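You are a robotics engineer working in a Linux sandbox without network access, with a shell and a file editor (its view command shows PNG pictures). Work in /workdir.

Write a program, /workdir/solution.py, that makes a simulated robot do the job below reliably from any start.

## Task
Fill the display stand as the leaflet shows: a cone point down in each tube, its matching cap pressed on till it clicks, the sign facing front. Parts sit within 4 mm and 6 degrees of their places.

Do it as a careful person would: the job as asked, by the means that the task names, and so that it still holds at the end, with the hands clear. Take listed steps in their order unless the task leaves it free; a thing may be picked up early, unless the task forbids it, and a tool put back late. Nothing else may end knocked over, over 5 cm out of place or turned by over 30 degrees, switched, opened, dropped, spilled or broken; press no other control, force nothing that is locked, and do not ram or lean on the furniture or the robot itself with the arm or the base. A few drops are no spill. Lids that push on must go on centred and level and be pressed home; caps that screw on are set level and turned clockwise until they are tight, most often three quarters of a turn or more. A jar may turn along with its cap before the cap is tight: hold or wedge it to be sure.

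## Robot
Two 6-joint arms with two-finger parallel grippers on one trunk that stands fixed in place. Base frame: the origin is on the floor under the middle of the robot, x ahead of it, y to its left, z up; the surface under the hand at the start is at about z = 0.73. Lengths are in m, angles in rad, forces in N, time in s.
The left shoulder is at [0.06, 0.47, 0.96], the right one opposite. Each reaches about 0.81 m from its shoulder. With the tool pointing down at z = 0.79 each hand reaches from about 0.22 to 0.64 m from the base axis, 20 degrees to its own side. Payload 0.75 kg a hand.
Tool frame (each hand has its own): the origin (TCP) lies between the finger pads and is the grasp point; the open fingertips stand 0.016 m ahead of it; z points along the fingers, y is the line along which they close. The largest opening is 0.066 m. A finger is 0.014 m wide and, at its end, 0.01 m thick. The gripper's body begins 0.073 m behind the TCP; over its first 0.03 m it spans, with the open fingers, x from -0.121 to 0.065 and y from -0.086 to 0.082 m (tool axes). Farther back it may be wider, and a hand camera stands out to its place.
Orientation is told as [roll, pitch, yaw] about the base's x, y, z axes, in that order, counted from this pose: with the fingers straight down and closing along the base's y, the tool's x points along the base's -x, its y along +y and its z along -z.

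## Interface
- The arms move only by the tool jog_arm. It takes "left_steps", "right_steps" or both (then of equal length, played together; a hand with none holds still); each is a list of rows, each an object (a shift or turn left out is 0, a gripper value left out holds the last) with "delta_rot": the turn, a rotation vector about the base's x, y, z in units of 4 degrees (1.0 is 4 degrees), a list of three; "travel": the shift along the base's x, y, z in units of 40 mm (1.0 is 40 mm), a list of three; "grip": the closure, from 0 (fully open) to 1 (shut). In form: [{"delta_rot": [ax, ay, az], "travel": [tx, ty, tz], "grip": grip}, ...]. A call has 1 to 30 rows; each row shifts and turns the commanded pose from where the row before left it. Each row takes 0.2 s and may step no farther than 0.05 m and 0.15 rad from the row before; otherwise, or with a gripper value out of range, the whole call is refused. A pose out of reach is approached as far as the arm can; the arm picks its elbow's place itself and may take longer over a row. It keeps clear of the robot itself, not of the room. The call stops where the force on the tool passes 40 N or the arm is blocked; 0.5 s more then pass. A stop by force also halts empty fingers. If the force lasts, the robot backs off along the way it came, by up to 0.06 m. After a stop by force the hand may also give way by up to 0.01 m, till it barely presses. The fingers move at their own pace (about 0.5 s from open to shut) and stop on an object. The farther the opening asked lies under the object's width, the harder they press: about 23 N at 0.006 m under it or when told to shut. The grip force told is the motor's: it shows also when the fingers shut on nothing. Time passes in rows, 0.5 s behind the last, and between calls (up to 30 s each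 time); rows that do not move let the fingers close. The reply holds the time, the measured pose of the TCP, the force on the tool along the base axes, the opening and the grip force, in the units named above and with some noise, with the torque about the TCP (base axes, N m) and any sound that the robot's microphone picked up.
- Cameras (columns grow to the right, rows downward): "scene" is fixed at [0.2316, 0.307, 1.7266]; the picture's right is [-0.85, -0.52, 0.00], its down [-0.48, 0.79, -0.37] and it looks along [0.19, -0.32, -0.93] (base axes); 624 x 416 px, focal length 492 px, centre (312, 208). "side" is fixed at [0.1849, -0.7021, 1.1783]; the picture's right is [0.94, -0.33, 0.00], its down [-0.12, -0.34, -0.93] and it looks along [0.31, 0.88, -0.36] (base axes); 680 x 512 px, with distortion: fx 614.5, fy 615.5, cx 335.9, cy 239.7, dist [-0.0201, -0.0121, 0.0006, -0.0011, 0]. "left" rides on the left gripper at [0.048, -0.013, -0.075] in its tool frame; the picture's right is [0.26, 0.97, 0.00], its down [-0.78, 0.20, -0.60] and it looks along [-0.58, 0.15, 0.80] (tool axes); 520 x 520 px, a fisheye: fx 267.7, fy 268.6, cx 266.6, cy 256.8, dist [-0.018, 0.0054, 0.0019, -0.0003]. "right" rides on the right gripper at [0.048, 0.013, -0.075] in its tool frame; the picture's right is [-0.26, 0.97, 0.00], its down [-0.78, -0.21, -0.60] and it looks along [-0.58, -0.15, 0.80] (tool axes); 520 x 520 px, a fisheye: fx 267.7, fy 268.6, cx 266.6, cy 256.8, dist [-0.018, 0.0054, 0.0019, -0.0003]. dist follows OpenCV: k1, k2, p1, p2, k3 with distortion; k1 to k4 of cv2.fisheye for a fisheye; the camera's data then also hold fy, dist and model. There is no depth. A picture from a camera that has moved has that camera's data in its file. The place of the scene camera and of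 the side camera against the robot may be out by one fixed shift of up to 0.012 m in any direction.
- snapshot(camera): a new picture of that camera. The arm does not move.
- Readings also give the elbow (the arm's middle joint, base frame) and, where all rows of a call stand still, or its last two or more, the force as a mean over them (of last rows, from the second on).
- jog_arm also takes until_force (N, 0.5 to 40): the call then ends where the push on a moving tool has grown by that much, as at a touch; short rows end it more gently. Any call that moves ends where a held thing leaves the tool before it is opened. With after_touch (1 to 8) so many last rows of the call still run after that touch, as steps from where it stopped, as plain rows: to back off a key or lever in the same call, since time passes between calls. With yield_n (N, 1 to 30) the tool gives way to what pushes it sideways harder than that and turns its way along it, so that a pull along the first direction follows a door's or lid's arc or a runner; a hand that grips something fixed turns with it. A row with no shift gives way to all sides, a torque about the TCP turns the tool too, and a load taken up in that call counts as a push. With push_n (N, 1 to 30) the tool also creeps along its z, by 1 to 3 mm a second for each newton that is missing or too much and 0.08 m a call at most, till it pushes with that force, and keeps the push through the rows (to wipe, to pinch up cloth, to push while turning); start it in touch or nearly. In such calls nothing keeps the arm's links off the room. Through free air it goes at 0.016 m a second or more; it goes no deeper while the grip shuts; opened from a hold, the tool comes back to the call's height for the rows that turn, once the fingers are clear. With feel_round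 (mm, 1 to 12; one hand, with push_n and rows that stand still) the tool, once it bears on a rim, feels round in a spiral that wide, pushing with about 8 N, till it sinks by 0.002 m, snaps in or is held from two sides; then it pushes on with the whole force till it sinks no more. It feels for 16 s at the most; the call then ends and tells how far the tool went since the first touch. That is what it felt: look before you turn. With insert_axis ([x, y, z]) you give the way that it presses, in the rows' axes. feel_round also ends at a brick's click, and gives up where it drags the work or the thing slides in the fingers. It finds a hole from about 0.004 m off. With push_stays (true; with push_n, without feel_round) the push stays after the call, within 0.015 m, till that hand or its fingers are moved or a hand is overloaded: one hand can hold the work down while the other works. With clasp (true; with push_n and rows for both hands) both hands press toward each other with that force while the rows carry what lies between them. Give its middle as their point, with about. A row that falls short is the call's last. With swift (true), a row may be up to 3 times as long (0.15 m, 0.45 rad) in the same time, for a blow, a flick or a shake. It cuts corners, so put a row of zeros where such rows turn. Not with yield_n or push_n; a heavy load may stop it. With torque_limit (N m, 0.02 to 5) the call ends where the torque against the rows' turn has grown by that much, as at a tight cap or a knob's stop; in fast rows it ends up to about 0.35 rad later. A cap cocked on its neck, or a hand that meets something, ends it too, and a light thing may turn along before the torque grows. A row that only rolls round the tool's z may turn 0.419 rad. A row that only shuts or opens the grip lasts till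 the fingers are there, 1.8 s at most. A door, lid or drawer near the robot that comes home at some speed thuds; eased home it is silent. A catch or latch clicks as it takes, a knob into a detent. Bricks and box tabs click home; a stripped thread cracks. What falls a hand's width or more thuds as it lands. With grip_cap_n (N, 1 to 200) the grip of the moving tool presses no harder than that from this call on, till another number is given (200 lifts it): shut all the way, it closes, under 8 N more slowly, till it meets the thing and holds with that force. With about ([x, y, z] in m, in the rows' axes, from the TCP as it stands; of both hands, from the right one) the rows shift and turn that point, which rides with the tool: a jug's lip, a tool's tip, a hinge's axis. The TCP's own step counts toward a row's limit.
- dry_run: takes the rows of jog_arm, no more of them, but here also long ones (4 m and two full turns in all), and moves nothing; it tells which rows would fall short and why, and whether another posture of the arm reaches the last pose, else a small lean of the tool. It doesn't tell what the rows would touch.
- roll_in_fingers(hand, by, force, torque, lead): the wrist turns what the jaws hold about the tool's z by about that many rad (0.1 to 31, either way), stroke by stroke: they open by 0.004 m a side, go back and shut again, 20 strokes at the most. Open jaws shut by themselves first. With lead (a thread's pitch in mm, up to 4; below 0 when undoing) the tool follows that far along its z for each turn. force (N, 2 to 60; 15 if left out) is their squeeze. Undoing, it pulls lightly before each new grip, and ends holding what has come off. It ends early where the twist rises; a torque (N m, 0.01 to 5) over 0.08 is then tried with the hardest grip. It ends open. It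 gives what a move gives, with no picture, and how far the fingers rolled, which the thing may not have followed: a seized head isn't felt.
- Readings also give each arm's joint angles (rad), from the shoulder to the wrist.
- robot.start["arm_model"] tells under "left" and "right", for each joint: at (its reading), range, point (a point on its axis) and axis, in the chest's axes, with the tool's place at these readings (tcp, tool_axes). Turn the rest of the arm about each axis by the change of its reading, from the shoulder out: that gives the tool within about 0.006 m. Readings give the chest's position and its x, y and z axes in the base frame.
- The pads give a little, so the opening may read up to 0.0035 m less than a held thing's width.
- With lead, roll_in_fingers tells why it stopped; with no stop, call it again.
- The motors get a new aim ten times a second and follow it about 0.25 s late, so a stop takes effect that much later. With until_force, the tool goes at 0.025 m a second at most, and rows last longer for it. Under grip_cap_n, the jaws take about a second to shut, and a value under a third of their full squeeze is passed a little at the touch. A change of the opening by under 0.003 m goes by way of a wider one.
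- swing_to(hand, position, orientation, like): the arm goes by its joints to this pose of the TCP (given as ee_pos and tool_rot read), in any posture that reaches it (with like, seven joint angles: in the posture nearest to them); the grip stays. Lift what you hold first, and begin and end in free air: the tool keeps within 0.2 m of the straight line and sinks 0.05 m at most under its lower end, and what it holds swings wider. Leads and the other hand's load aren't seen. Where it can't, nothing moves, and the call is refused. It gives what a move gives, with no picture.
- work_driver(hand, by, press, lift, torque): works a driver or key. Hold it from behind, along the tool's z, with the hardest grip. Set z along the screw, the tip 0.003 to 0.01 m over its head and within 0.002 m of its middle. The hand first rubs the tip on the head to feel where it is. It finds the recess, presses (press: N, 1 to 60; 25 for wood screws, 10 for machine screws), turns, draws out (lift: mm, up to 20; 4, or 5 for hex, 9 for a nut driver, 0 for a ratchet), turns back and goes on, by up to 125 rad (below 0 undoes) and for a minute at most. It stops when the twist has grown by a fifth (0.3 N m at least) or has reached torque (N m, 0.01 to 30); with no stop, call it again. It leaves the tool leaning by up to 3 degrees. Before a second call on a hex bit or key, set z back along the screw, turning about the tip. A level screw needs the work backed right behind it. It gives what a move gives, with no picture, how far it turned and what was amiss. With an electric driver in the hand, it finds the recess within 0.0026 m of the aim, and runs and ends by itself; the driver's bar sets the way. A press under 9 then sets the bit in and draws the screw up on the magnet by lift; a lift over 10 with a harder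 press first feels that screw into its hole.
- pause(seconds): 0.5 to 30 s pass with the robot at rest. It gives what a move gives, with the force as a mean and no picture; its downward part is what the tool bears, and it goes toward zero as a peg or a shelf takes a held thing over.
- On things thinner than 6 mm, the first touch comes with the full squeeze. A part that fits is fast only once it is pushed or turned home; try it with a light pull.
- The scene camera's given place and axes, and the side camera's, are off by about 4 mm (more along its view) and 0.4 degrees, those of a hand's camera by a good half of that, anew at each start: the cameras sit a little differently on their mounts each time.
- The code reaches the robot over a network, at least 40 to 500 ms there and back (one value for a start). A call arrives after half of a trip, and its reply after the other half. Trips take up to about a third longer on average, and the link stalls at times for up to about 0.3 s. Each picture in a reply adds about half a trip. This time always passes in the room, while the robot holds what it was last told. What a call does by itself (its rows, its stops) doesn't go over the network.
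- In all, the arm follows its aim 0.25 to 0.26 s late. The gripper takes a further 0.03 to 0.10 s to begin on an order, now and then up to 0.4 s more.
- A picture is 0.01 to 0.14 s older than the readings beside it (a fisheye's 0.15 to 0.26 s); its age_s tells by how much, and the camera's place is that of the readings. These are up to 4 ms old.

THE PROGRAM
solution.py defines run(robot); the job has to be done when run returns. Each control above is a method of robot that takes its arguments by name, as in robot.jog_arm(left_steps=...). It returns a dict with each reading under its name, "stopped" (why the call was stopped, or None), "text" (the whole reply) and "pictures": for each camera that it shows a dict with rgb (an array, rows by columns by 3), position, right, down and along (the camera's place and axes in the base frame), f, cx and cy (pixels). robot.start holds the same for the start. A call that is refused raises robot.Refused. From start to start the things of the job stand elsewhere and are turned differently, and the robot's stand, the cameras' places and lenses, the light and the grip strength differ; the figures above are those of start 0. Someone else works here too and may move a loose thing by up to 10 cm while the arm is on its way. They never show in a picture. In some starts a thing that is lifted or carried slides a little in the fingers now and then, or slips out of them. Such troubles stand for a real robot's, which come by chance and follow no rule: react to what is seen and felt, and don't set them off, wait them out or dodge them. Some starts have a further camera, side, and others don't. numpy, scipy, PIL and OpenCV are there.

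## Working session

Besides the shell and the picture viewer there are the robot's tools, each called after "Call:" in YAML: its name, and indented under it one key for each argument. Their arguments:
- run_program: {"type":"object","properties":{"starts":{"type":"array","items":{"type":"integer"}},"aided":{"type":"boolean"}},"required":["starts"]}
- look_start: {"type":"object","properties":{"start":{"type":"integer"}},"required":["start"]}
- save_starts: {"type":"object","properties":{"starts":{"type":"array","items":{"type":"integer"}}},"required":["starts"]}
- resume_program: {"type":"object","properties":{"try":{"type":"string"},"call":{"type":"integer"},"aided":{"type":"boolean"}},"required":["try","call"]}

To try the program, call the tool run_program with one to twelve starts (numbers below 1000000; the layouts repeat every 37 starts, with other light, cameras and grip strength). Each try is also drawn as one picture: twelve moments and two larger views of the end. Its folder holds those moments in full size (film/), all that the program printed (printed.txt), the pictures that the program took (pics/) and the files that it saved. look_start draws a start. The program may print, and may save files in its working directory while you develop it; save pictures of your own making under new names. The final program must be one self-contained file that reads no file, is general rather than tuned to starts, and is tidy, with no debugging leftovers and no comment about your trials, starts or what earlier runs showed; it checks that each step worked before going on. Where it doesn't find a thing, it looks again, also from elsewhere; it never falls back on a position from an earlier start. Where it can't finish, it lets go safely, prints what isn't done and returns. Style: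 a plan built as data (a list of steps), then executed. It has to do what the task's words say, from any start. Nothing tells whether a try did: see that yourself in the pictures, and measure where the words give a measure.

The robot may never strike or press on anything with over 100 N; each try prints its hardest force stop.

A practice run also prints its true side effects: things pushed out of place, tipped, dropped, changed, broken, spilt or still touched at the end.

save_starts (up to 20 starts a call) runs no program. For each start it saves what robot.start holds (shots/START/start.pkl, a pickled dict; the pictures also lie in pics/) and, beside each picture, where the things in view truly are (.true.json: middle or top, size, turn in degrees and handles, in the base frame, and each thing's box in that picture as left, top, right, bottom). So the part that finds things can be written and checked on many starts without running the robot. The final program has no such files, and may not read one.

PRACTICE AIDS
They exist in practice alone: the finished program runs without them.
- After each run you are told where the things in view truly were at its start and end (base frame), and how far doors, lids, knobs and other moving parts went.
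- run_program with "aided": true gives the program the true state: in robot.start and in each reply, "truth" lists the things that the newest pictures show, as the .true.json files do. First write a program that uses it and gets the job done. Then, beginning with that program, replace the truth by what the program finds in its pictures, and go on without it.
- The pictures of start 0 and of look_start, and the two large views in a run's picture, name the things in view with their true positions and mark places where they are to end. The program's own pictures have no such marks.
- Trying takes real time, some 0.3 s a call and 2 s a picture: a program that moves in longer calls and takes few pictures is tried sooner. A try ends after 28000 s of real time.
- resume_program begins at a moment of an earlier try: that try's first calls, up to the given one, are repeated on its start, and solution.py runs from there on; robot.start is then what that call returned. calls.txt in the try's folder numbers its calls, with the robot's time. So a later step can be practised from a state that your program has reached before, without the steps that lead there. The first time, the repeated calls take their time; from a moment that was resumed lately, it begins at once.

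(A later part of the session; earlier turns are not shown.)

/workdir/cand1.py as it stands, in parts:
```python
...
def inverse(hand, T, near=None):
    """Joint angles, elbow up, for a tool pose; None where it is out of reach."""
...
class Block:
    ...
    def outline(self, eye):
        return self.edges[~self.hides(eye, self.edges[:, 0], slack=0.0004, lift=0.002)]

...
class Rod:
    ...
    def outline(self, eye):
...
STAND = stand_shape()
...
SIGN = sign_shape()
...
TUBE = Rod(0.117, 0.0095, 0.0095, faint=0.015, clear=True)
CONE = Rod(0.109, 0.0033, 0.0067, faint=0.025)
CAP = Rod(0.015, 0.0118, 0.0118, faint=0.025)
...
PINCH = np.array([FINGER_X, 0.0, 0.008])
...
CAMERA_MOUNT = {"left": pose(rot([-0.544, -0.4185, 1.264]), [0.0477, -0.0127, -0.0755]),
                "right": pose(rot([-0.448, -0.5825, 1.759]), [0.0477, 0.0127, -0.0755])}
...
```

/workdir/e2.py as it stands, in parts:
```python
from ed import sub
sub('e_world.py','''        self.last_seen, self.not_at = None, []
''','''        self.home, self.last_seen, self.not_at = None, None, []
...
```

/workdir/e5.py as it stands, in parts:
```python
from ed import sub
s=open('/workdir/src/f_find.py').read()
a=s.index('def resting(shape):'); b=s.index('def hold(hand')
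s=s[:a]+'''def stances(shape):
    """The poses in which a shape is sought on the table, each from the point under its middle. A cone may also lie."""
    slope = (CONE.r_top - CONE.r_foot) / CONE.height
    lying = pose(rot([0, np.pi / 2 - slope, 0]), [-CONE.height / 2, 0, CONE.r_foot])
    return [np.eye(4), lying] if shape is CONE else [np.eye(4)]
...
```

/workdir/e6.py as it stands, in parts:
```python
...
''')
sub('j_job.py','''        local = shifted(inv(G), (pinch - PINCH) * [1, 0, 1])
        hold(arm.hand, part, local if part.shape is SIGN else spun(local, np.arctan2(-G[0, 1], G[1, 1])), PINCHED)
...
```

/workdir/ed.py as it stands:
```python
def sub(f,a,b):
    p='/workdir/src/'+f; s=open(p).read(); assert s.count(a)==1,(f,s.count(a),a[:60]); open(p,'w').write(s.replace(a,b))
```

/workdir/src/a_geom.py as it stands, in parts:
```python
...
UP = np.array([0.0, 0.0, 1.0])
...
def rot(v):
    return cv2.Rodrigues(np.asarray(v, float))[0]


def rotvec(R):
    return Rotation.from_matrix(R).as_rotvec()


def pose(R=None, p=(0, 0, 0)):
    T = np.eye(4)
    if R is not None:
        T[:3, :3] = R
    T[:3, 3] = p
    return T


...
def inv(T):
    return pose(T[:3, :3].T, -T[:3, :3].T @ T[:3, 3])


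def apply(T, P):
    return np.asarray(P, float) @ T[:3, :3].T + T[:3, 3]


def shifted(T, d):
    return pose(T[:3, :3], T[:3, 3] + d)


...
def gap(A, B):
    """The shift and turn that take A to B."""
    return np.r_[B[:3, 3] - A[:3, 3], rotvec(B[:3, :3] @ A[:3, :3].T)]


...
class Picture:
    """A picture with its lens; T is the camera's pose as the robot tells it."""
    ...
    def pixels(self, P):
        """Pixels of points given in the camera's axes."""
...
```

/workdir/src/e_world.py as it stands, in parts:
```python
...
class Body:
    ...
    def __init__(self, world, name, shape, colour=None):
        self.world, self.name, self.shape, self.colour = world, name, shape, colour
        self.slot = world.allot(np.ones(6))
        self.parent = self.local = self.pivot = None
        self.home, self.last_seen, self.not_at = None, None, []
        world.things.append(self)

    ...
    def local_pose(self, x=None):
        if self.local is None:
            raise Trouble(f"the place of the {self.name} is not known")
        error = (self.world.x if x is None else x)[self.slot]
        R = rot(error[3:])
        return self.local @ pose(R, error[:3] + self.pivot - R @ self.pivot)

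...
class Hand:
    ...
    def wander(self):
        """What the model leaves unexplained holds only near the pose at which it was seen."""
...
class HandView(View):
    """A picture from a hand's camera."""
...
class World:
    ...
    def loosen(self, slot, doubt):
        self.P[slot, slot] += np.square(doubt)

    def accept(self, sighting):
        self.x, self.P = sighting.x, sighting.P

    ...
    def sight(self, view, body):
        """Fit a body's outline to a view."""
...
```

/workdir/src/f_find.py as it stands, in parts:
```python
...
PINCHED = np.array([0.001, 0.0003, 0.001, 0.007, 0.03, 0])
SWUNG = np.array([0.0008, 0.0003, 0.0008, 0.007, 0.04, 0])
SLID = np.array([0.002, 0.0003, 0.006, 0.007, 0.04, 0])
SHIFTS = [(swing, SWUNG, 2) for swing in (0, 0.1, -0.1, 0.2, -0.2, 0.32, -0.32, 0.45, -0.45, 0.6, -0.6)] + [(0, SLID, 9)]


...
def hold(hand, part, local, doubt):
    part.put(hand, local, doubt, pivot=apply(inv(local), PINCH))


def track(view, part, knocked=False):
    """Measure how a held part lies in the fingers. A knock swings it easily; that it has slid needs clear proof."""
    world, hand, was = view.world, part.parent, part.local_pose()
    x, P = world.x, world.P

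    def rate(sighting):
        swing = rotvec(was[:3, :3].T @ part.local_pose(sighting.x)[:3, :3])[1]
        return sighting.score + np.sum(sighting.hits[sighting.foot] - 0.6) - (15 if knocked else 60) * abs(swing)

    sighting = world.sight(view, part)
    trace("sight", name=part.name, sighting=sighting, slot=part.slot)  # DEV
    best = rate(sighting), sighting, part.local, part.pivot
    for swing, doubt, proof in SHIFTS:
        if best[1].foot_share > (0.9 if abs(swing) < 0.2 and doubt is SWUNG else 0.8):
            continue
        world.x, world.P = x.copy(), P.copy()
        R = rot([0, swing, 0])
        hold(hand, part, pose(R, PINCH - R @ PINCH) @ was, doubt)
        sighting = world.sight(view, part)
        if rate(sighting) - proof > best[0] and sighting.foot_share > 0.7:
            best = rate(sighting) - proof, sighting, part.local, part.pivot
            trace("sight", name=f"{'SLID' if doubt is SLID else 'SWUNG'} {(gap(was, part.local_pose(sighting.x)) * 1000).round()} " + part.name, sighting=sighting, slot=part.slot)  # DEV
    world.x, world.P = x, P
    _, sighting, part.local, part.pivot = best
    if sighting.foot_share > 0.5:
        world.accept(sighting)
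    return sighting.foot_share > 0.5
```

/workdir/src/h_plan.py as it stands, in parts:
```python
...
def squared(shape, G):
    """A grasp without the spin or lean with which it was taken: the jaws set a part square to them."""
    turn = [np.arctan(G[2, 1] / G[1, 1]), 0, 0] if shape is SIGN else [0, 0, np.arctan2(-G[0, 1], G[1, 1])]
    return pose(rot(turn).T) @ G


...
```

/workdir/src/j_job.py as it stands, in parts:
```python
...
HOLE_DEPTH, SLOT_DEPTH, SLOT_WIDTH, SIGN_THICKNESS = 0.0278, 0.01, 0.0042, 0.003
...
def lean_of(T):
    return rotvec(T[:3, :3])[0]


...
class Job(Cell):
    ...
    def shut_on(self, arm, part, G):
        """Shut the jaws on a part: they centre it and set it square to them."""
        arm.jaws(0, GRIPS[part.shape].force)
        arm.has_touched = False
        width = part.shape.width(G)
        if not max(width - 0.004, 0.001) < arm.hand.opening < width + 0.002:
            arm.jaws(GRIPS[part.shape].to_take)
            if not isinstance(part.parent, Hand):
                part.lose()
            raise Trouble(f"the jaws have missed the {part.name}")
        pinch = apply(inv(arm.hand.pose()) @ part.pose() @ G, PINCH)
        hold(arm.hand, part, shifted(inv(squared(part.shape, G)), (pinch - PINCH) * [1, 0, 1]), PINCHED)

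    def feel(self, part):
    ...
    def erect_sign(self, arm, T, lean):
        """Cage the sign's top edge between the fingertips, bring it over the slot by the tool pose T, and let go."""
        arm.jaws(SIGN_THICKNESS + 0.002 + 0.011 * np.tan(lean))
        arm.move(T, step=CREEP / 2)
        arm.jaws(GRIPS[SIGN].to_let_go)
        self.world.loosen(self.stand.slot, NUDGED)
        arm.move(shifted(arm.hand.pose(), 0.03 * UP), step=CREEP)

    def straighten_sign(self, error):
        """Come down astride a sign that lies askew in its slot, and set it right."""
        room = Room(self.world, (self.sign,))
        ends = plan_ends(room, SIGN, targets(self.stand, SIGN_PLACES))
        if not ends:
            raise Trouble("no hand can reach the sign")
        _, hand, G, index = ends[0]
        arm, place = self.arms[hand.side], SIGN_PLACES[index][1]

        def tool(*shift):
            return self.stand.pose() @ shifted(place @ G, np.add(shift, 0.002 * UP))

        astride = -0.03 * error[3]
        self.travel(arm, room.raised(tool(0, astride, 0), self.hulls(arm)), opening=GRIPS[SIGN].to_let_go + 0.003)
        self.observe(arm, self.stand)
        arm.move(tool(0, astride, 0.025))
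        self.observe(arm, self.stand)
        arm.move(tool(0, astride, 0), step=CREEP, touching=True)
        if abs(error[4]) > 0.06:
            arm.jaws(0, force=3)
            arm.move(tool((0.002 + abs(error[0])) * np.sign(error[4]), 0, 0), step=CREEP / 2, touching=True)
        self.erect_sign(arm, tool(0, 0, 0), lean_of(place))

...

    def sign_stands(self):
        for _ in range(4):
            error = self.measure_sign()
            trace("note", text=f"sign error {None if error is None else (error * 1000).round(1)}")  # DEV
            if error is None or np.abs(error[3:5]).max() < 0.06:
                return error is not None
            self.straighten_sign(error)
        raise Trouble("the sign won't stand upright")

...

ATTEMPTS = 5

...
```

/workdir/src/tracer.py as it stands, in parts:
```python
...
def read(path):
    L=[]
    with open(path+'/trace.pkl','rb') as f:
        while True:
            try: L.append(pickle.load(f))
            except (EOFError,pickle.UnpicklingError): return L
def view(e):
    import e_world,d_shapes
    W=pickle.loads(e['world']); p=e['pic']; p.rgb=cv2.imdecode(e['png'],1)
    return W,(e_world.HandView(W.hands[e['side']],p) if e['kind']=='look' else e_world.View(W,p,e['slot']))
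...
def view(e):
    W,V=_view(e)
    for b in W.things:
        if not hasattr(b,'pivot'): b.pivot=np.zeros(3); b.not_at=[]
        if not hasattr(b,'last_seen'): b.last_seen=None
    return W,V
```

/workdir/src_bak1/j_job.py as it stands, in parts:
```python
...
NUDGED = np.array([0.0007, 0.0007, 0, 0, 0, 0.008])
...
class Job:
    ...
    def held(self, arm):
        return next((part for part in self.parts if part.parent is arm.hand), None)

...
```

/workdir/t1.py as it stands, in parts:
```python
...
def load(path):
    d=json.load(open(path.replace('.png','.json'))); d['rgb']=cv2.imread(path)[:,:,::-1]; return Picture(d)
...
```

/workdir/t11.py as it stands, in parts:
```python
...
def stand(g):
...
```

```bash
cd /workdir && awk '/== stand a tube in hole 6/,/== tell the cones/' runs/037_start444/log.txt | cut -c1-170; python - <<'E'
import cv2,numpy as np,glob,json
T=[]
for n in (136,139,141,148,150,156,158,164,166,172):
    f=f'runs/036_start444/pics/{n}_left.png'; d=json.load(open(f[:-3]+'json')); print(n,d['position'],d['along'])
    im=cv2.resize(cv2.imread(f)[20:330,180:370],None,fx=2,fy=2,interpolation=cv2.INTER_CUBIC); cv2.putText(im,str(n),(5,610),0,.8,(0,255,255),2); T.append(im)
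cv2.imwrite('v/a.png',np.vstack([np.hstack(T[i:i+5]) for i in range(0,10,5)]))
E
sed -n 120,160p runs/036_start444/calls.txt | tr '\n' ';'
```

```text
== stand a tube in hole 6 (t230)
fetch tube cost 0.04 left tilt 20 at [ -0.   0. 103.] (t230)
   move l t232 miss 0.7 -0.2 0.5 w32.6
   move l t236 miss 1.6 -0.2 0.9 w32.6
  look 29 left
    tube rack 0.97(0.96)/112 s0.9 x -3.7 -4.0 -0.0 -0.0 0.0 36.9
    tube 0.75(0.80)/60 s0.9 x -0.0 -0.2 0.2 2.0 0.4 -0.0
   move l t238 miss -1.6 -0.5 -1.7 w32.6
  look 30 left
    tube rack 0.95(0.93)/118 s0.5 x -3.8 -3.9 -0.0 -0.0 0.0 36.7
    tube 0.78(0.84)/60 s0.8 x -0.0 -0.2 0.5 1.7 -0.1 0.0
   move l t241 miss -0.5 0.5 -0.3 w32.6
   move l t242 miss -0.4 0.9 -0.8 w32.6
   jaws 18.1 F 18.1
   move l t247 miss 1.7 -1.6 5.5 w18.1
   move l t252 miss -0.9 1.9 -4.7 w18.1
  look 31 left
    stand 0.93(0.90)/214 s0.7 x -1.1 4.1 0.0 0.0 -0.0 -23.5
    tube 0.70(0.69)/63 s1.3 x 0.5 0.1 -0.9 -3.3 12.7 0.0
   move l t256 miss -0.8 -1.0 0.0 w18.1
  look 32 left
    stand 0.92(0.87)/179 s1.7 x -1.3 4.2 0.0 0.0 -0.0 -23.8
    tube 0.87(0.91)/63 s1.1 x 0.3 0.1 -0.8 -2.0 12.3 -0.0
   move l t259 miss -0.2 0.2 0.9 T w18.1
tube entered [-1.   0.8 17.7] mouth 27.8 inside 16.8 aside [-1.8  1.6  0. ] slant [-0.34  0.31  0.  ] (t259)
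   move l t261 miss -0.1 -0.2 -0.2 T w18.1
down [-0.2 -0.4 -0.1] (t261)
   jaws 32.7 F 0.1
   move l t264 miss 0.3 0.3 -2.1 w32.7
  look 33 left
    stand 0.89(0.87)/183 s0.8 x -1.1 4.4 0.0 0.0 -0.0 -24.0
    cone rack 0.72(0.65)/78 s0.8 x 3.4 -1.7 -0.0 -0.0 -0.0 -19.8
    tube 0.83(0.85)/58 s1.1 x -0.3 -0.3 -0.2 -0.0 0.3 0.0
== tell the cones' colours (t264)
136 [0.3451, 0.065, 1.0589] [0.5895, -0.5524, -0.5895]
139 [0.3463, 0.0597, 1.07] [0.5718, -0.5396, -0.6179]
141 [0.3412, 0.0661, 0.9815] [0.5747, -0.5362, -0.6183]
148 [0.348, 0.0596, 1.0779] [0.565, -0.5198, -0.6408]
150 [0.3394, 0.0695, 0.9782] [0.5981, -0.5607, -0.5726]
156 [0.3448, 0.0623, 1.0692] [0.5902, -0.5469, -0.5939]
158 [0.3363, 0.0717, 0.9725] [0.6154, -0.5815, -0.5322]
164 [0.3435, 0.0649, 1.0674] [0.6011, -0.5719, -0.5583]
166 [0.3381, 0.0726, 0.9706] [0.627, -0.5937, -0.5043]
172 [0.3428, 0.0676, 0.9555] [0.6365, -0.5984, -0.4866]
120 263.7 s snapshot;121 267.6 s jog_arm;122 267.8 s snapshot;123 272.8 s jog_arm;124 274.3 s jog_arm;125 277.6 s jog_arm;126 279.2 s jog_arm;127 279.4 s snapshot;128 284.4 s jog_arm;129 284.6 s snapshot;130 288.5 s jog_arm;131 290.2 s jog_arm;132 293.5 s jog_arm;133 294.9 s jog_arm;134 295.0 s snapshot;135 300.1 s jog_arm;136 300.3 s snapshot;137 305.9 s jog_arm;138 307.4 s jog_arm;139 308.5 s jog_arm;140 310.6 s jog_arm;141 310.7 s snapshot;142 316.3 s jog_arm;143 320.7 s jog_arm;144 320.9 s snapshot;145 328.4 s jog_arm;146 328.6 s snapshot;147 330.7 s jog_arm;148 330.9 s snapshot;149 333.5 s jog_arm;150 335.4 s jog_arm;151 339.1 s jog_arm;152 340.5 s jog_arm;153 343.7 s jog_arm;154 343.9 s snapshot;155 346.9 s jog_arm;156 347.1 s snapshot;157 350.5 s jog_arm;158 350.7 s snapshot;159 353.6 s jog_arm;160 354.6 s jog_arm;
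```

View /workdir/v/a.png

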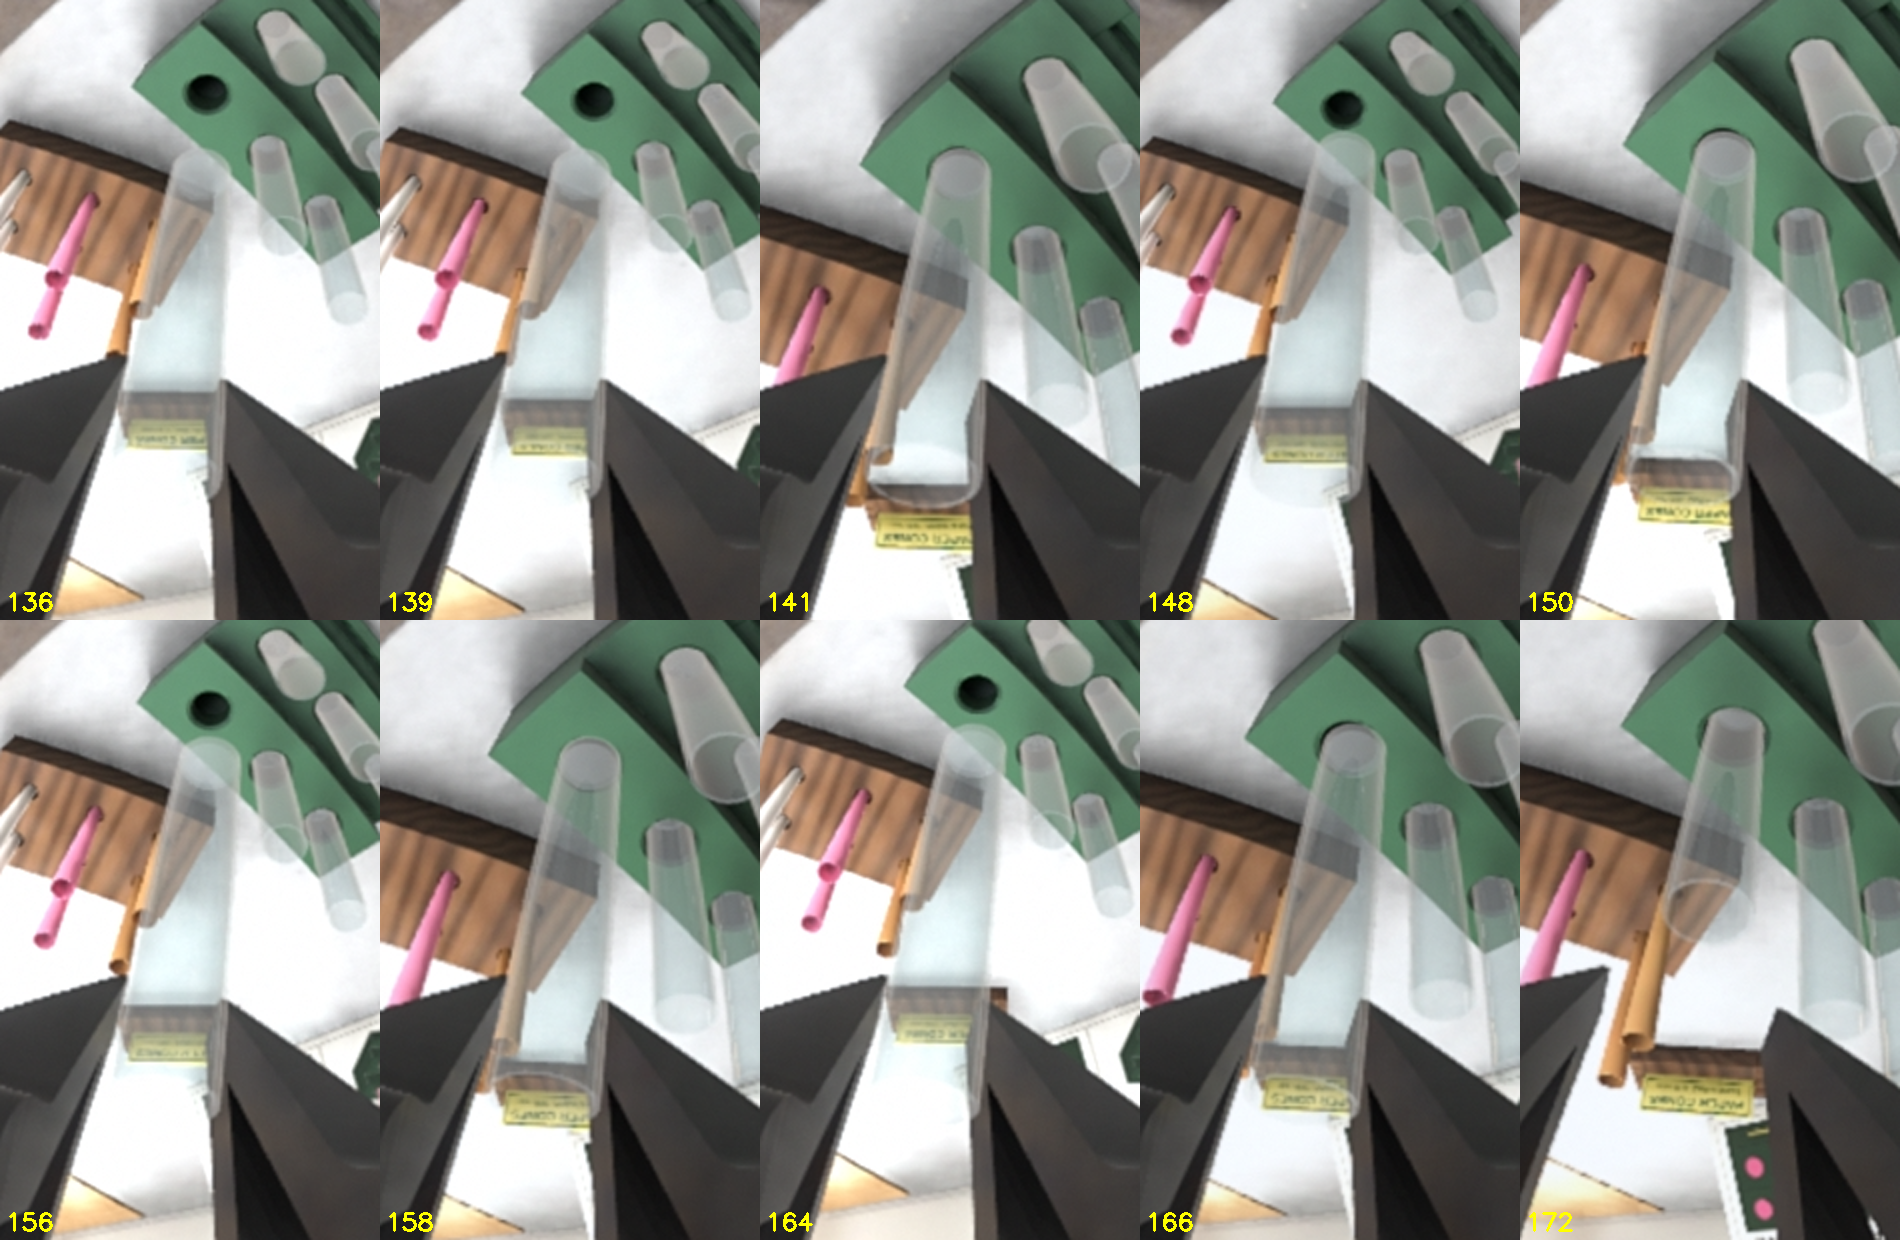

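```bash
cd /workdir && cat > t101.py <<'E'
from exp import *
import tracer,pickle,json,builtins
from j_job import *
def tr(kind,**d):
    if kind=='sight': s=d['sighting']; print('    %s %.2f(c%.2f f%.2f)/%d s%.1f x %s'%(d['name'],s.share,s.contour_share,s.foot_share,len(s.hits),s.surprise,(s.x[d['slot']]*1000).round(1)))
L={e['n']:e for e in tracer.read('runs/037_start444') if e['kind']=='look' and e['n'] in(31,32)}
builtins.trace=tr
print('dev camera',L[31]['pic'].T[:3,3].round(4),L[32]['pic'].T[:3,3].round(4))
W,V=tracer.view(L[31]); h=W.hands['left']; tube=[b for b in W.things if b.parent is h][0]; stand=W.things[0]
l0=tube.local_pose(); tiles=[]
for n in (136,139,141,148,150,156,158,164,166):
    d=json.load(open(f'runs/036_start444/pics/{n}_left.json')); d['rgb']=cv2.imread(f'runs/036_start444/pics/{n}_left.png')[:,:,::-1]
    p=Picture(d); h.read(inverse('left',p.T@inv(CAMERA_MOUNT['left']),h.q)); h.wander(); V=HandView(h,p)
    if n in(148,156,164): W.loosen(stand.slot,2*NUDGED)
    s=W.sight(V,stand); W.accept(s); print(n,'stand %.2f s%.1f'%(s.share,s.surprise))
    track(V,tube,knocked=n in(148,156,164))
    print('   in hand',(gap(l0,tube.local_pose())*1000).round(1),'pinch depth %.1f'%(1000*(TUBE.height-apply(inv(tube.local_pose()),PINCH)[2])),'foot from mouth',((tube.foot-apply(stand.pose(),STAND.seats[5]+HOLE_DEPTH*UP))*1000).round(1),'axis',tube.pose()[:2,2].round(3))
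    im=cv2.resize(p.rgb[20:330,180:370],None,fx=2,fy=2,interpolation=cv2.INTER_CUBIC)
    for q in p.pixels(W.sight(V,tube).outline[:,0]): cv2.circle(im,(int(round((q[0]-180)*2+.5)),int(round((q[1]-20)*2+.5))),1,(255,0,0),-1)
    tiles.append(im)
tiles.append(0*im)
cv2.imwrite('v/a.png',np.vstack([np.hstack(tiles[:5]),np.hstack(tiles[5:])])[:,:,::-1])
E
export OMP_NUM_THREADS=1 OPENBLAS_NUM_THREADS=1; python t101.py
```

```text
dev camera [0.3441 0.0645 1.0501] [0.3379 0.0682 0.9635]
136 stand 0.90 s0.8
    tube 0.62(c0.64 f0.76)/64 s1.3 x [ 0.3  0.  -0.6  6.5 14.4 -0. ]
    SWUNG [ 1.  1.  0. -6. 16.  3.] tube 0.67(c0.68 f0.78)/63 s2.4 x [  0.4   0.   -0.5   6.7 -83.6   0. ]
    SLID [  1.   1.  15.  -7. -30.   2.] tube 0.85(c0.86 f0.82)/66 s2.9 x [  0.8   0.2 -14.4   7.2 -30.    0. ]
   in hand [  1.3   1.   14.7  -6.8 -30.    2.5] pinch depth 0.3 foot from mouth [ 4.1 -1.9 93.7] axis [-0.026  0.023]
139 stand 0.89 s0.7
    tube 0.75(c0.78 f0.78)/65 s0.4 x [  0.7   0.3 -14.4   6.7 -30.4   0. ]
   in hand [  1.3   0.9  14.8  -6.3 -30.4   2.3] pinch depth 0.3 foot from mouth [ -0.   -3.2 102. ] axis [0.002 0.002]
141 stand 0.95 s0.9
    tube 0.62(c0.63 f0.66)/65 s0.7 x [  0.7   0.2 -14.3   7.5 -32.4   0. ]
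    SWUNG [ -2.  -0.   2.   3. -26.  -1.] tube 0.78(c0.81 f0.74)/65 s1.3 x [ -0.3  -0.   -0.8  -2.6 -26.4  -0. ]
    SWUNG [ -3.  -0.   2.   2. -32.  -1.] tube 0.82(c0.84 f0.81)/65 s2.0 x [-0.5 -0.  -0.6 -2.  68.2  0. ]
   in hand [ -1.7   0.7  16.4  -4.6 -62.3   1.2] pinch depth -0.4 foot from mouth [-2.5  1.4 12.6] axis [-0.022  0.023]
148 stand 0.88 s0.6
    tube 0.45(c0.47 f0.32)/65 s0.6 x [-0.6  0.  -0.5 -3.2 67.4  0. ]
    SWUNG [ 9. -0. -4.  1. 89. -1.] tube 0.71(c0.74 f0.80)/65 s2.4 x [ 0.3 -0.   0.7 -1.  88.5  0. ]
    SWUNG [ 9. -0. -4.  1. 90. -0.] tube 0.72(c0.76 f0.81)/65 s1.0 x [ 0.4  0.   0.7 -0.9 -9.9  0. ]
   in hand [ 7.8  0.6 12.5 -3.8 27.7  1.2] pinch depth 0.3 foot from mouth [ -5.1   7.3 107.8] axis [ 0.054 -0.069]
150 stand 0.94 s1.0
    tube 0.62(c0.65 f0.76)/65 s1.2 x [  0.2  -0.    0.8  -0.8 -13.6   0. ]
    SWUNG [ -1.  -0.   0.   4. -13.  -1.] tube 0.72(c0.76 f0.71)/65 s0.6 x [ -0.   -0.    0.1  -3.8 -13.1  -0. ]
    SWUNG [-1. -0.  0.  4. -9. -1.] tube 0.74(c0.78 f0.77)/65 s2.8 x [   0.2   -0.     0.    -3.7 -109.3   -0. ]
    SWUNG [ -3.  -0.   1.   2. -27.  -1.] tube 0.78(c0.82 f0.79)/65 s1.9 x [-0.2 -0.   0.3 -2.1 72.8  0. ]
   in hand [ 4.9  0.3 13.3 -1.9  0.6  0.2] pinch depth 0.6 foot from mouth [-2.6  1.9 14.8] axis [-0.015  0.022]
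156 stand 0.89 s0.5
    tube 0.38(c0.37 f0.29)/66 s1.0 x [-0.1  0.1  0.3 -3.1 73.2  0. ]
    SWUNG [ 8.  0. -3. -1. 73.  0.] tube 0.80(c0.82 f0.80)/65 s1.9 x [-0.2  0.1 -0.3  1.2 73.4 -0. ]
   in hand [13.1  0.5 10.3 -3.  74.   0.5] pinch depth 0.3 foot from mouth [ -5.    6.5 103.6] axis [ 0.044 -0.059]
158 stand 0.90 s1.0
    tube 0.62(c0.64 f0.66)/65 s0.9 x [-0.2  0.1 -0.3  0.2 73.4 -0. ]
    SWUNG [ 0. -0.  0.  2.  1. -1.] tube 0.74(c0.76 f0.72)/65 s2.6 x [  0.2  -0.1  -0.3  -2.1 -99.2  -0. ]
    SWUNG [ -3.  -0.   1.   1. -28.  -1.] tube 0.79(c0.82 f0.79)/66 s1.9 x [-0.3 -0.1 -0.1 -1.2 71.8  0. ]
   in hand [10.4  0.3 11.6 -2.  45.8 -0.1] pinch depth 0.1 foot from mouth [-4.3  1.9 12.4] axis [-0.018  0.025]
164 stand 0.87 s0.5
    tube 0.39(c0.38 f0.30)/66 s0.6 x [-0.5 -0.  -0.  -1.7 69.9  0. ]
    SWUNG [ 7.  0. -3. -2. 63.  1.] tube 0.71(c0.72 f0.76)/66 s1.8 x [-0.6 -0.  -0.2  1.9 62.8 -0. ]
    SWUNG [ 7.  0. -3. -2. 65.  1.] tube 0.73(c0.73 f0.76)/66 s1.1 x [ -0.4  -0.   -0.1   1.8 -34.7   0. ]
   in hand [ 17.8   0.5   8.4  -3.6 111.1   0.8] pinch depth 0.1 foot from mouth [ -5.6   6.3 104.9] axis [ 0.042 -0.051]
166 stand 0.89 s0.8
    tube 0.61(c0.64 f0.70)/66 s1.0 x [ -0.4   0.   -0.1   0.2 -36.4   0. ]
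    SWUNG [ -2.  -0.   2.   2. -32.  -1.] tube 0.77(c0.80 f0.73)/65 s2.4 x [-0.8  0.  -1.  -1.9 68.2  0. ]
    SLID [ -1.  -0. -13.   1.  38.  -0.] tube 0.85(c0.86 f0.92)/73 s2.2 x [-0.4  0.1 11.7 -0.7 38.1 -0. ]
   in hand [ 16.9   0.5  -4.3  -3.  149.2   0.4] pinch depth 11.7 foot from mouth [-6.5  9.  24.7] axis [ 0.024 -0.033]
```

View /workdir/v/a.png

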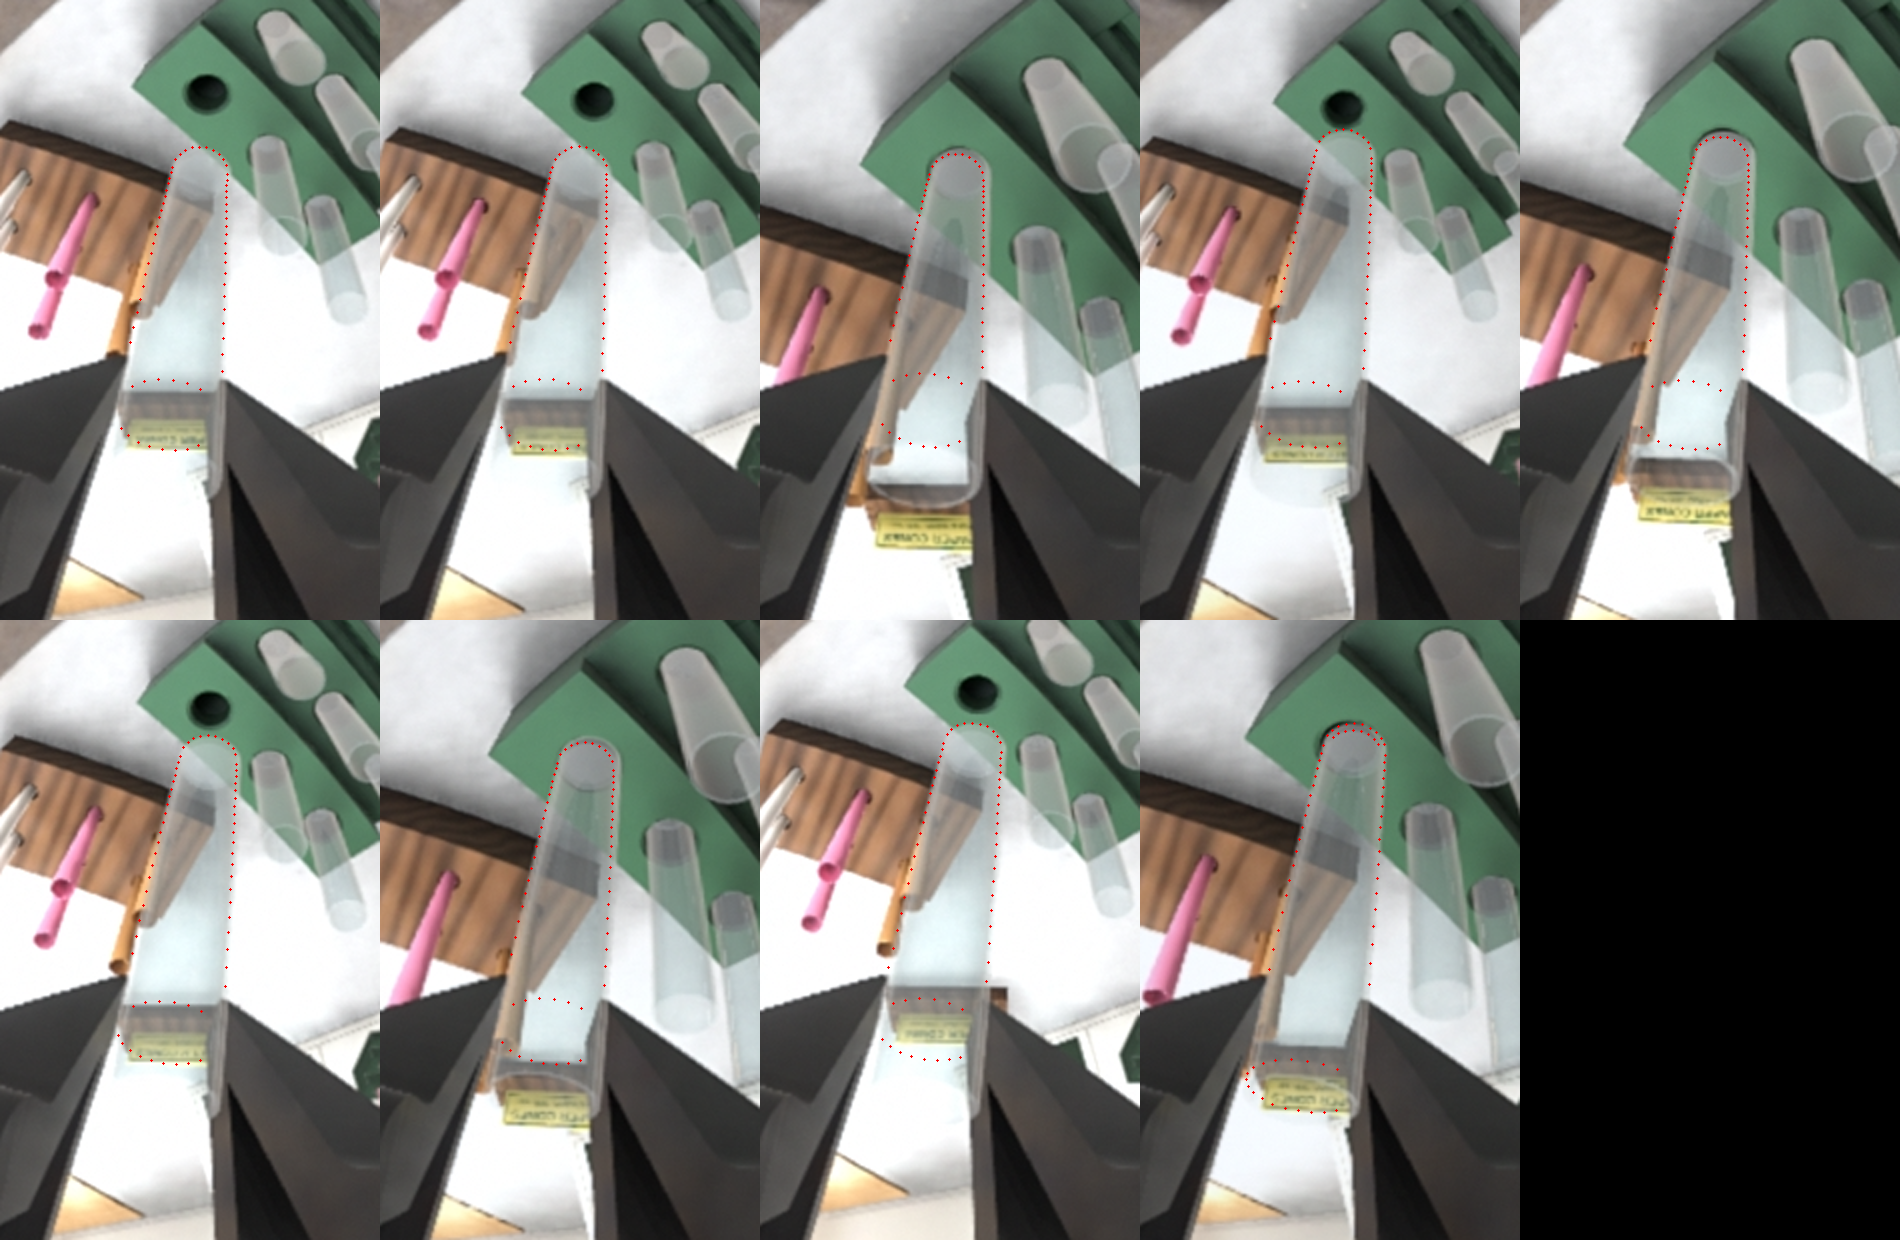

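```bash
cd /workdir && cat > t102.py <<'E'
# margins of the SLID hypothesis over all logged looks with a held part
from exp import *
import tracer,pickle,json,builtins,glob,sys
from j_job import *
builtins.trace=lambda *a,**k:None
def rates(view,part,knocked):
    world, hand, was = view.world, part.parent, part.local_pose()
    x, P = world.x, world.P
    def rate(sighting):
        swing = rotvec(was[:3, :3].T @ part.local_pose(sighting.x)[:3, :3])[1]
        return sighting.score + np.sum(sighting.hits[sighting.foot] - 0.6) - (15 if knocked else 60) * abs(swing)
    sighting = world.sight(view, part)
    best = rate(sighting), sighting, part.local_pose(sighting.x)
    for swing, doubt, proof in SHIFTS:
        skip=best[1].foot_share > (0.9 if abs(swing) < 0.2 and doubt is SWUNG else 0.8)
        if skip and doubt is SWUNG: continue
        world.x, world.P = x.copy(), P.copy()
        R = rot([0, swing, 0])
        hold(hand, part, pose(R, PINCH - R @ PINCH) @ was, doubt)
        sighting = world.sight(view, part)
        if doubt is SLID:
            return rate(sighting)-best[0], skip, best[1].share, sighting.share, sighting.foot_share, (inv(best[2])@part.local_pose(sighting.x))[:3,3]*1000
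        if rate(sighting) - proof > best[0] and sighting.foot_share > 0.7:
            best = rate(sighting) - proof, sighting, part.local_pose(sighting.x)
out=[]
for r in sys.argv[2:]:
    for e in tracer.read(r):
        if e['kind']!='look': continue
        W,V=tracer.view(e); held=[b for b in W.things if b.parent is V.hand]
        if not held: continue
        out.append((r,e['n'],held[0].shape.tag)+rates(V,held[0],False))
pickle.dump(out,open(sys.argv[1],'wb'))
E
export OMP_NUM_THREADS=1 OPENBLAS_NUM_THREADS=1; (time python t102.py a1.pkl runs/037_* ) 2>&1 | tail -4 & (python t102.py a2.pkl runs/031_* runs/035_start471) 2>&1 | tail -4; wait
python - <<'E'
import pickle,numpy as np
O=pickle.load(open('a1.pkl','rb'))+pickle.load(open('a2.pkl','rb'))
for t in 'TUBE CONE CAP SIGN'.split():
    m=np.array([o[3] for o in O if o[2]==t]); print(t,len(m),'skipped',sum(o[4] for o in O if o[2]==t),np.percentile(m,[50,90,99,100]).round(1))
for o in sorted(O,key=lambda o:-o[3])[:30]: print(o[0][5:],o[1],o[2],'%.1f'%o[3],o[4],'%.2f %.2f %.2f'%o[5:8],o[8].round(1))
E
```

```text
real	3m14.567s
user	3m8.916s
sys	0m1.693s
TUBE 346 skipped 302 [ 0.9  4.7 10.1 13.9]
CONE 455 skipped 446 [ 0.   3.4  9.7 11.1]
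CAP 373 skipped 341 [-0.   1.1  3.5  7. ]
SIGN 74 skipped 71 [-0.1  1.2  2.8  2.9]
031_start236 12 TUBE 13.9 False 0.50 0.64 0.42 [-1.3 -0.2 17.3]
037_start444 26 TUBE 13.2 False 0.44 0.56 0.43 [  4.7   0.8 -13.9]
031_start377 39 CONE 11.1 True 0.82 0.95 0.97 [-2.5  0.4  4.2]
031_start340 58 CONE 11.0 True 0.73 0.83 0.86 [-2.3 -0.3  4. ]
037_start443 60 CONE 10.9 True 0.73 0.85 0.87 [-3.  -0.4  3.8]
037_start456 22 TUBE 10.8 False 0.53 0.66 0.33 [ 1.3  0.3 -0.7]
031_start377 37 CONE 10.8 True 0.75 0.92 0.96 [-2.2  0.3  3.8]
031_start236 14 TUBE 10.5 True 0.71 0.79 0.89 [ 0.3  0.  -0.6]
031_start236 43 CONE 10.0 True 0.80 0.92 0.96 [-3.4 -0.5  5.3]
037_start443 16 TUBE 9.6 True 0.71 0.89 0.94 [ 1.   0.2 -3.2]
031_start221 28 TUBE 9.5 True 0.65 0.81 0.90 [ 0.5  0.1 -1.2]
037_start451 18 TUBE 9.5 True 0.84 0.97 0.98 [ 0.5  0.1 -2. ]
031_start229 61 CONE 9.4 True 0.77 0.94 0.97 [-1.9 -0.3  3.3]
031_start220 20 TUBE 9.4 True 0.65 0.80 0.90 [ 0.8  0.1 -2.1]
031_start340 37 CONE 9.3 True 0.79 0.94 0.97 [-2.1  0.3  3.6]
031_start340 57 CONE 9.1 False 0.56 0.73 0.52 [2.  0.4 3.9]
037_start443 62 CONE 8.9 True 0.76 0.91 0.90 [-1.8 -0.3  2.9]
031_start220 12 TUBE 8.9 True 0.70 0.84 0.92 [ 0.5  0.1 -1.3]
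037_start449 9 TUBE 8.9 True 0.84 0.98 0.99 [ 0.3  0.1 -1.5]
037_start451 53 CONE 8.7 True 0.82 0.97 0.98 [-1.8 -0.2  2.7]
037_start451 17 TUBE 8.5 True 0.76 0.92 0.96 [ 1.3  0.3 -5. ]
031_start229 60 CONE 8.4 True 0.75 0.86 0.93 [-1.8 -0.3  3.1]
031_start235 21 TUBE 8.3 False 0.58 0.67 0.44 [-0.6 -0.1  7.6]
037_start451 22 TUBE 8.0 True 0.66 0.79 0.90 [ 0.5  0.1 -1.8]
037_start453 31 TUBE 7.9 False 0.63 0.75 0.53 [ 0.8 -0.2 -0.5]
031_start236 9 TUBE 7.8 True 0.76 0.83 0.91 [ 0.2  0.1 -0.5]
037_start456 27 TUBE 7.7 False 0.55 0.63 0.67 [ 4.8  1.6 -9.6]
031_start231 9 TUBE 7.6 True 0.86 0.98 0.99 [-0.2 -0.1  1.1]
031_start236 8 TUBE 7.6 False 0.51 0.67 0.34 [ 9.4  0.1 17.5]
037_start451 16 TUBE 7.5 True 0.75 0.87 0.94 [ 1.5  0.3 -6.1]
```

```bash
cd /workdir && python - <<'E'
from ed import sub
sub('f_find.py','''SHIFTS = [(swing, SWUNG, 2) for swing in (0, 0.1, -0.1, 0.2, -0.2, 0.32, -0.32, 0.45, -0.45, 0.6, -0.6)] + [(0, SLID, 9)]
''','''SWINGS = (0, 0.1, -0.1, 0.2, -0.2, 0.32, -0.32, 0.45, -0.45, 0.6, -0.6)
''')
sub('f_find.py','''def track(view, part, knocked=False):
    """Measure how a held part lies in the fingers. A knock swings it easily; that it has slid needs clear proof."""
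''','''def shifts(part, was):
    """Other ways for a held part to lie: (pose, doubt, proof needed, share of its foot found that rules this out)."""
    for swing in SWINGS:
        R = rot([0, swing, 0])
        yield pose(R, PINCH - R @ PINCH) @ was, SWUNG, 2, 0.9 if abs(swing) < 0.2 else 0.8
    yield was, SLID, 9, 0.8
    if np.linalg.norm(apply(was @ inv(part.as_gripped), PINCH) - PINCH) > 0.005:
        yield part.as_gripped, SWUNG, 0, 1.0


def track(view, part, knocked=False):
    """Measure how a held part lies in the fingers. A knock swings it easily; that it has slid needs clear proof."""
''')
sub('f_find.py','''    for swing, doubt, proof in SHIFTS:
        if best[1].foot_share > (0.9 if abs(swing) < 0.2 and doubt is SWUNG else 0.8):
            continue
        world.x, world.P = x.copy(), P.copy()
        R = rot([0, swing, 0])
        hold(hand, part, pose(R, PINCH - R @ PINCH) @ was, doubt)
''','''    for local, doubt, proof, enough in shifts(part, was):
        if best[1].foot_share > enough:
            continue
        world.x, world.P = x.copy(), P.copy()
        hold(hand, part, local, doubt)
''')
sub('e_world.py','''        self.home, self.last_seen, self.not_at = None, None, []
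''','''        self.home, self.last_seen, self.as_gripped, self.not_at = None, None, None, []
''')
sub('j_job.py','''        hold(arm.hand, part, shifted(inv(squared(part.shape, G)), (pinch - PINCH) * [1, 0, 1]), PINCHED)
''','''        part.as_gripped = shifted(inv(squared(part.shape, G)), (pinch - PINCH) * [1, 0, 1])
        hold(arm.hand, part, part.as_gripped, PINCHED)
''')
sub('j_job.py','''    def straighten_sign(self, error):
        """Come down astride a sign that lies askew in its slot, and set it right."""''','''    def straighten_sign(self, error, overshoot):
        """Come down astride a sign that lies askew in its slot, and bring its top edge this far past the slot's middle."""''')
sub('j_job.py','''        self.erect_sign(arm, tool(0, 0, 0), lean_of(place))''','''        self.erect_sign(arm, tool(0, overshoot, 0), lean_of(place))''')
sub('j_job.py','''    def sign_stands(self):
        for _ in range(4):
''','''    def sign_stands(self):
        overshoot = 0.0
        for _ in range(4):
''')
sub('j_job.py','''            self.straighten_sign(error)
''','''            overshoot += 0.005 * error[3]
            self.straighten_sign(error, overshoot)
''')
sub('j_job.py','ATTEMPTS = 5','ATTEMPTS = 7')
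E
grep -n "hold(\|\.put(" src/*.py | cut -c1-150; sed -i 's/^l0=tube.local_pose()/tube.as_gripped=l0=tube.local_pose()/' t101.py; export OMP_NUM_THREADS=1 OPENBLAS_NUM_THREADS=1; python t101.py
```

```text
src/f_find.py:184:        body.put(None, flat_pose(*T[:2, 3], turn, TABLE) @ stance, doubt.ravel(), pivot=inv(stance)[:3, 3])
src/f_find.py:206:def hold(hand, part, local, doubt):
src/f_find.py:207:    part.put(hand, local, doubt, pivot=apply(inv(local), PINCH))
src/f_find.py:236:        hold(hand, part, local, doubt)
src/i_cell.py:14:        part.put(base, place, [0.001, 0.001, 0.0005, 0.03, 0.03, 0], pivot=CONE.height * UP)
src/i_cell.py:17:        part.put(base, place, [0.0004, 0.0004, 0.0005, lean, lean, 0])
src/j_job.py:149:        hold(arm.hand, part, part.as_gripped, PINCHED)
src/j_job.py:200:        part.put(None, place, [0.003, 0.003, 0, 0, 0, 0])
src/j_job.py:338:                self.sign.put(self.stand, local, [0.001 + 0.02 * abs(slope), 0.0004, 0.0005, 0.04, 0.01, 0.005])
dev camera [0.3441 0.0645 1.0501] [0.3379 0.0682 0.9635]
136 stand 0.90 s0.8
    tube 0.62(c0.64 f0.76)/64 s1.3 x [ 0.3  0.  -0.6  6.5 14.4 -0. ]
    SWUNG [ 1.  1.  0. -6. 16.  3.] tube 0.67(c0.68 f0.78)/63 s2.4 x [  0.4   0.   -0.5   6.7 -83.6   0. ]
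    SLID [  1.   1.  15.  -7. -30.   2.] tube 0.85(c0.86 f0.82)/66 s2.9 x [  0.8   0.2 -14.4   7.2 -30.    0. ]
   in hand [  1.3   1.   14.7  -6.8 -30.    2.5] pinch depth 0.3 foot from mouth [ 4.1 -1.9 93.7] axis [-0.026  0.023]
139 stand 0.89 s0.7
    tube 0.75(c0.78 f0.78)/65 s0.4 x [  0.7   0.3 -14.4   6.7 -30.4   0. ]
   in hand [  1.3   0.9  14.8  -6.3 -30.4   2.3] pinch depth 0.3 foot from mouth [ -0.   -3.2 102. ] axis [0.002 0.002]
141 stand 0.95 s0.9
    tube 0.62(c0.63 f0.66)/65 s0.7 x [  0.7   0.2 -14.3   7.5 -32.4   0. ]
    SWUNG [ -2.  -0.   2.   3. -26.  -1.] tube 0.78(c0.81 f0.74)/65 s1.3 x [ -0.3  -0.   -0.8  -2.6 -26.4  -0. ]
    SWUNG [ -3.  -0.   2.   2. -32.  -1.] tube 0.82(c0.84 f0.81)/65 s2.0 x [-0.5 -0.  -0.6 -2.  68.2  0. ]
    SWUNG [ -0.  -0. -15.  -1.  34.   0.] tube 0.85(c0.85 f0.93)/62 s1.5 x [-0.6 -0.  -0.5  7.6  3.7 -0. ]
   in hand [ 1.1  0.8  0.1 -7.1  3.7  2.6] pinch depth 14.2 foot from mouth [-7.1  7.5 27.2] axis [ 0.017 -0.031]
148 stand 0.87 s0.5
    tube 0.62(c0.62 f0.36)/64 s0.8 x [-0.6  0.1 -0.6  5.8  5.1 -0. ]
    SWUNG [ 6. -0. -2.  4. 69. -2.] tube 0.70(c0.71 f0.80)/73 s1.9 x [ 0.4  0.  -0.1 -4.7 69.1  0. ]
    SWUNG [ 6. -0. -2.  3. 72. -1.] tube 0.72(c0.72 f0.86)/74 s1.2 x [  0.7  -0.   -0.1  -3.6 -27.6  -0. ]
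   in hand [ 7.5  0.4 -2.2 -3.6 76.   1.6] pinch depth 14.1 foot from mouth [ -7.7  10.2 122. ] axis [ 0.084 -0.106]
150 stand 0.94 s1.0
    tube 0.71(c0.75 f0.86)/73 s0.7 x [  0.6  -0.   -0.   -3.5 -29.4  -0. ]
    SWUNG [-0.  0. -0. -0.  3.  0.] tube 0.79(c0.81 f0.89)/75 s0.7 x [0.4 0.1 0.4 0.1 3.3 0. ]
   in hand [ 7.3  0.4 -2.6 -3.7 79.4  1.7] pinch depth 14.4 foot from mouth [-7.4  8.2 28.6] axis [ 0.032 -0.041]
156 stand 0.88 s0.5
    tube 0.48(c0.52 f0.29)/75 s1.1 x [ 0.1  0.1  0.5 -0.6  1.  -0. ]
    SWUNG [ 5. -0. -1.  2. 49. -1.] tube 0.66(c0.67 f0.83)/74 s1.8 x [-0.4  0.  -0.9 -2.  48.9  0. ]
   in hand [ 12.5   0.2  -4.   -1.9 128.2   0.8] pinch depth 13.5 foot from mouth [ -7.9   9.7 117.2] axis [ 0.078 -0.1  ]
158 stand 0.90 s1.0
    tube 0.86(c0.84 f0.93)/74 s1.0 x [-0.6 -0.  -0.7 -0.9 48.7  0. ]
   in hand [ 12.6   0.3  -4.3  -3.  128.1   1.2] pinch depth 13.8 foot from mouth [-9.5  8.5 26. ] axis [ 0.032 -0.041]
164 stand 0.87 s0.5
    tube 0.43(c0.48 f0.27)/74 s0.6 x [-0.7 -0.  -0.5 -0.8 47.7  0. ]
    SWUNG [ 4. -0. -2. -1. 43.  0.] tube 0.68(c0.71 f0.84)/72 s1.4 x [-0.3 -0.2 -0.4  0.7 42.7 -0. ]
   in hand [ 16.9   0.2  -6.1  -3.7 170.7   1.5] pinch depth 13.3 foot from mouth [ -8.7   9.8 118.6] axis [ 0.078 -0.098]
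166 stand 0.89 s0.7
    tube 0.76(c0.76 f0.88)/72 s1.1 x [-0.5 -0.2 -0.4  2.1 40.2  0. ]
    SWUNG [ 0.  0. -0. -0. -1.  1.] tube 0.79(c0.78 f0.90)/72 s2.6 x [  -0.2    0.2    0.     0.5 -101.2    0. ]
   in hand [ 16.9   0.4  -6.2  -3.9 169.5   2.1] pinch depth 13.4 foot from mouth [-7.   9.6 26.3] axis [ 0.035 -0.049]
```

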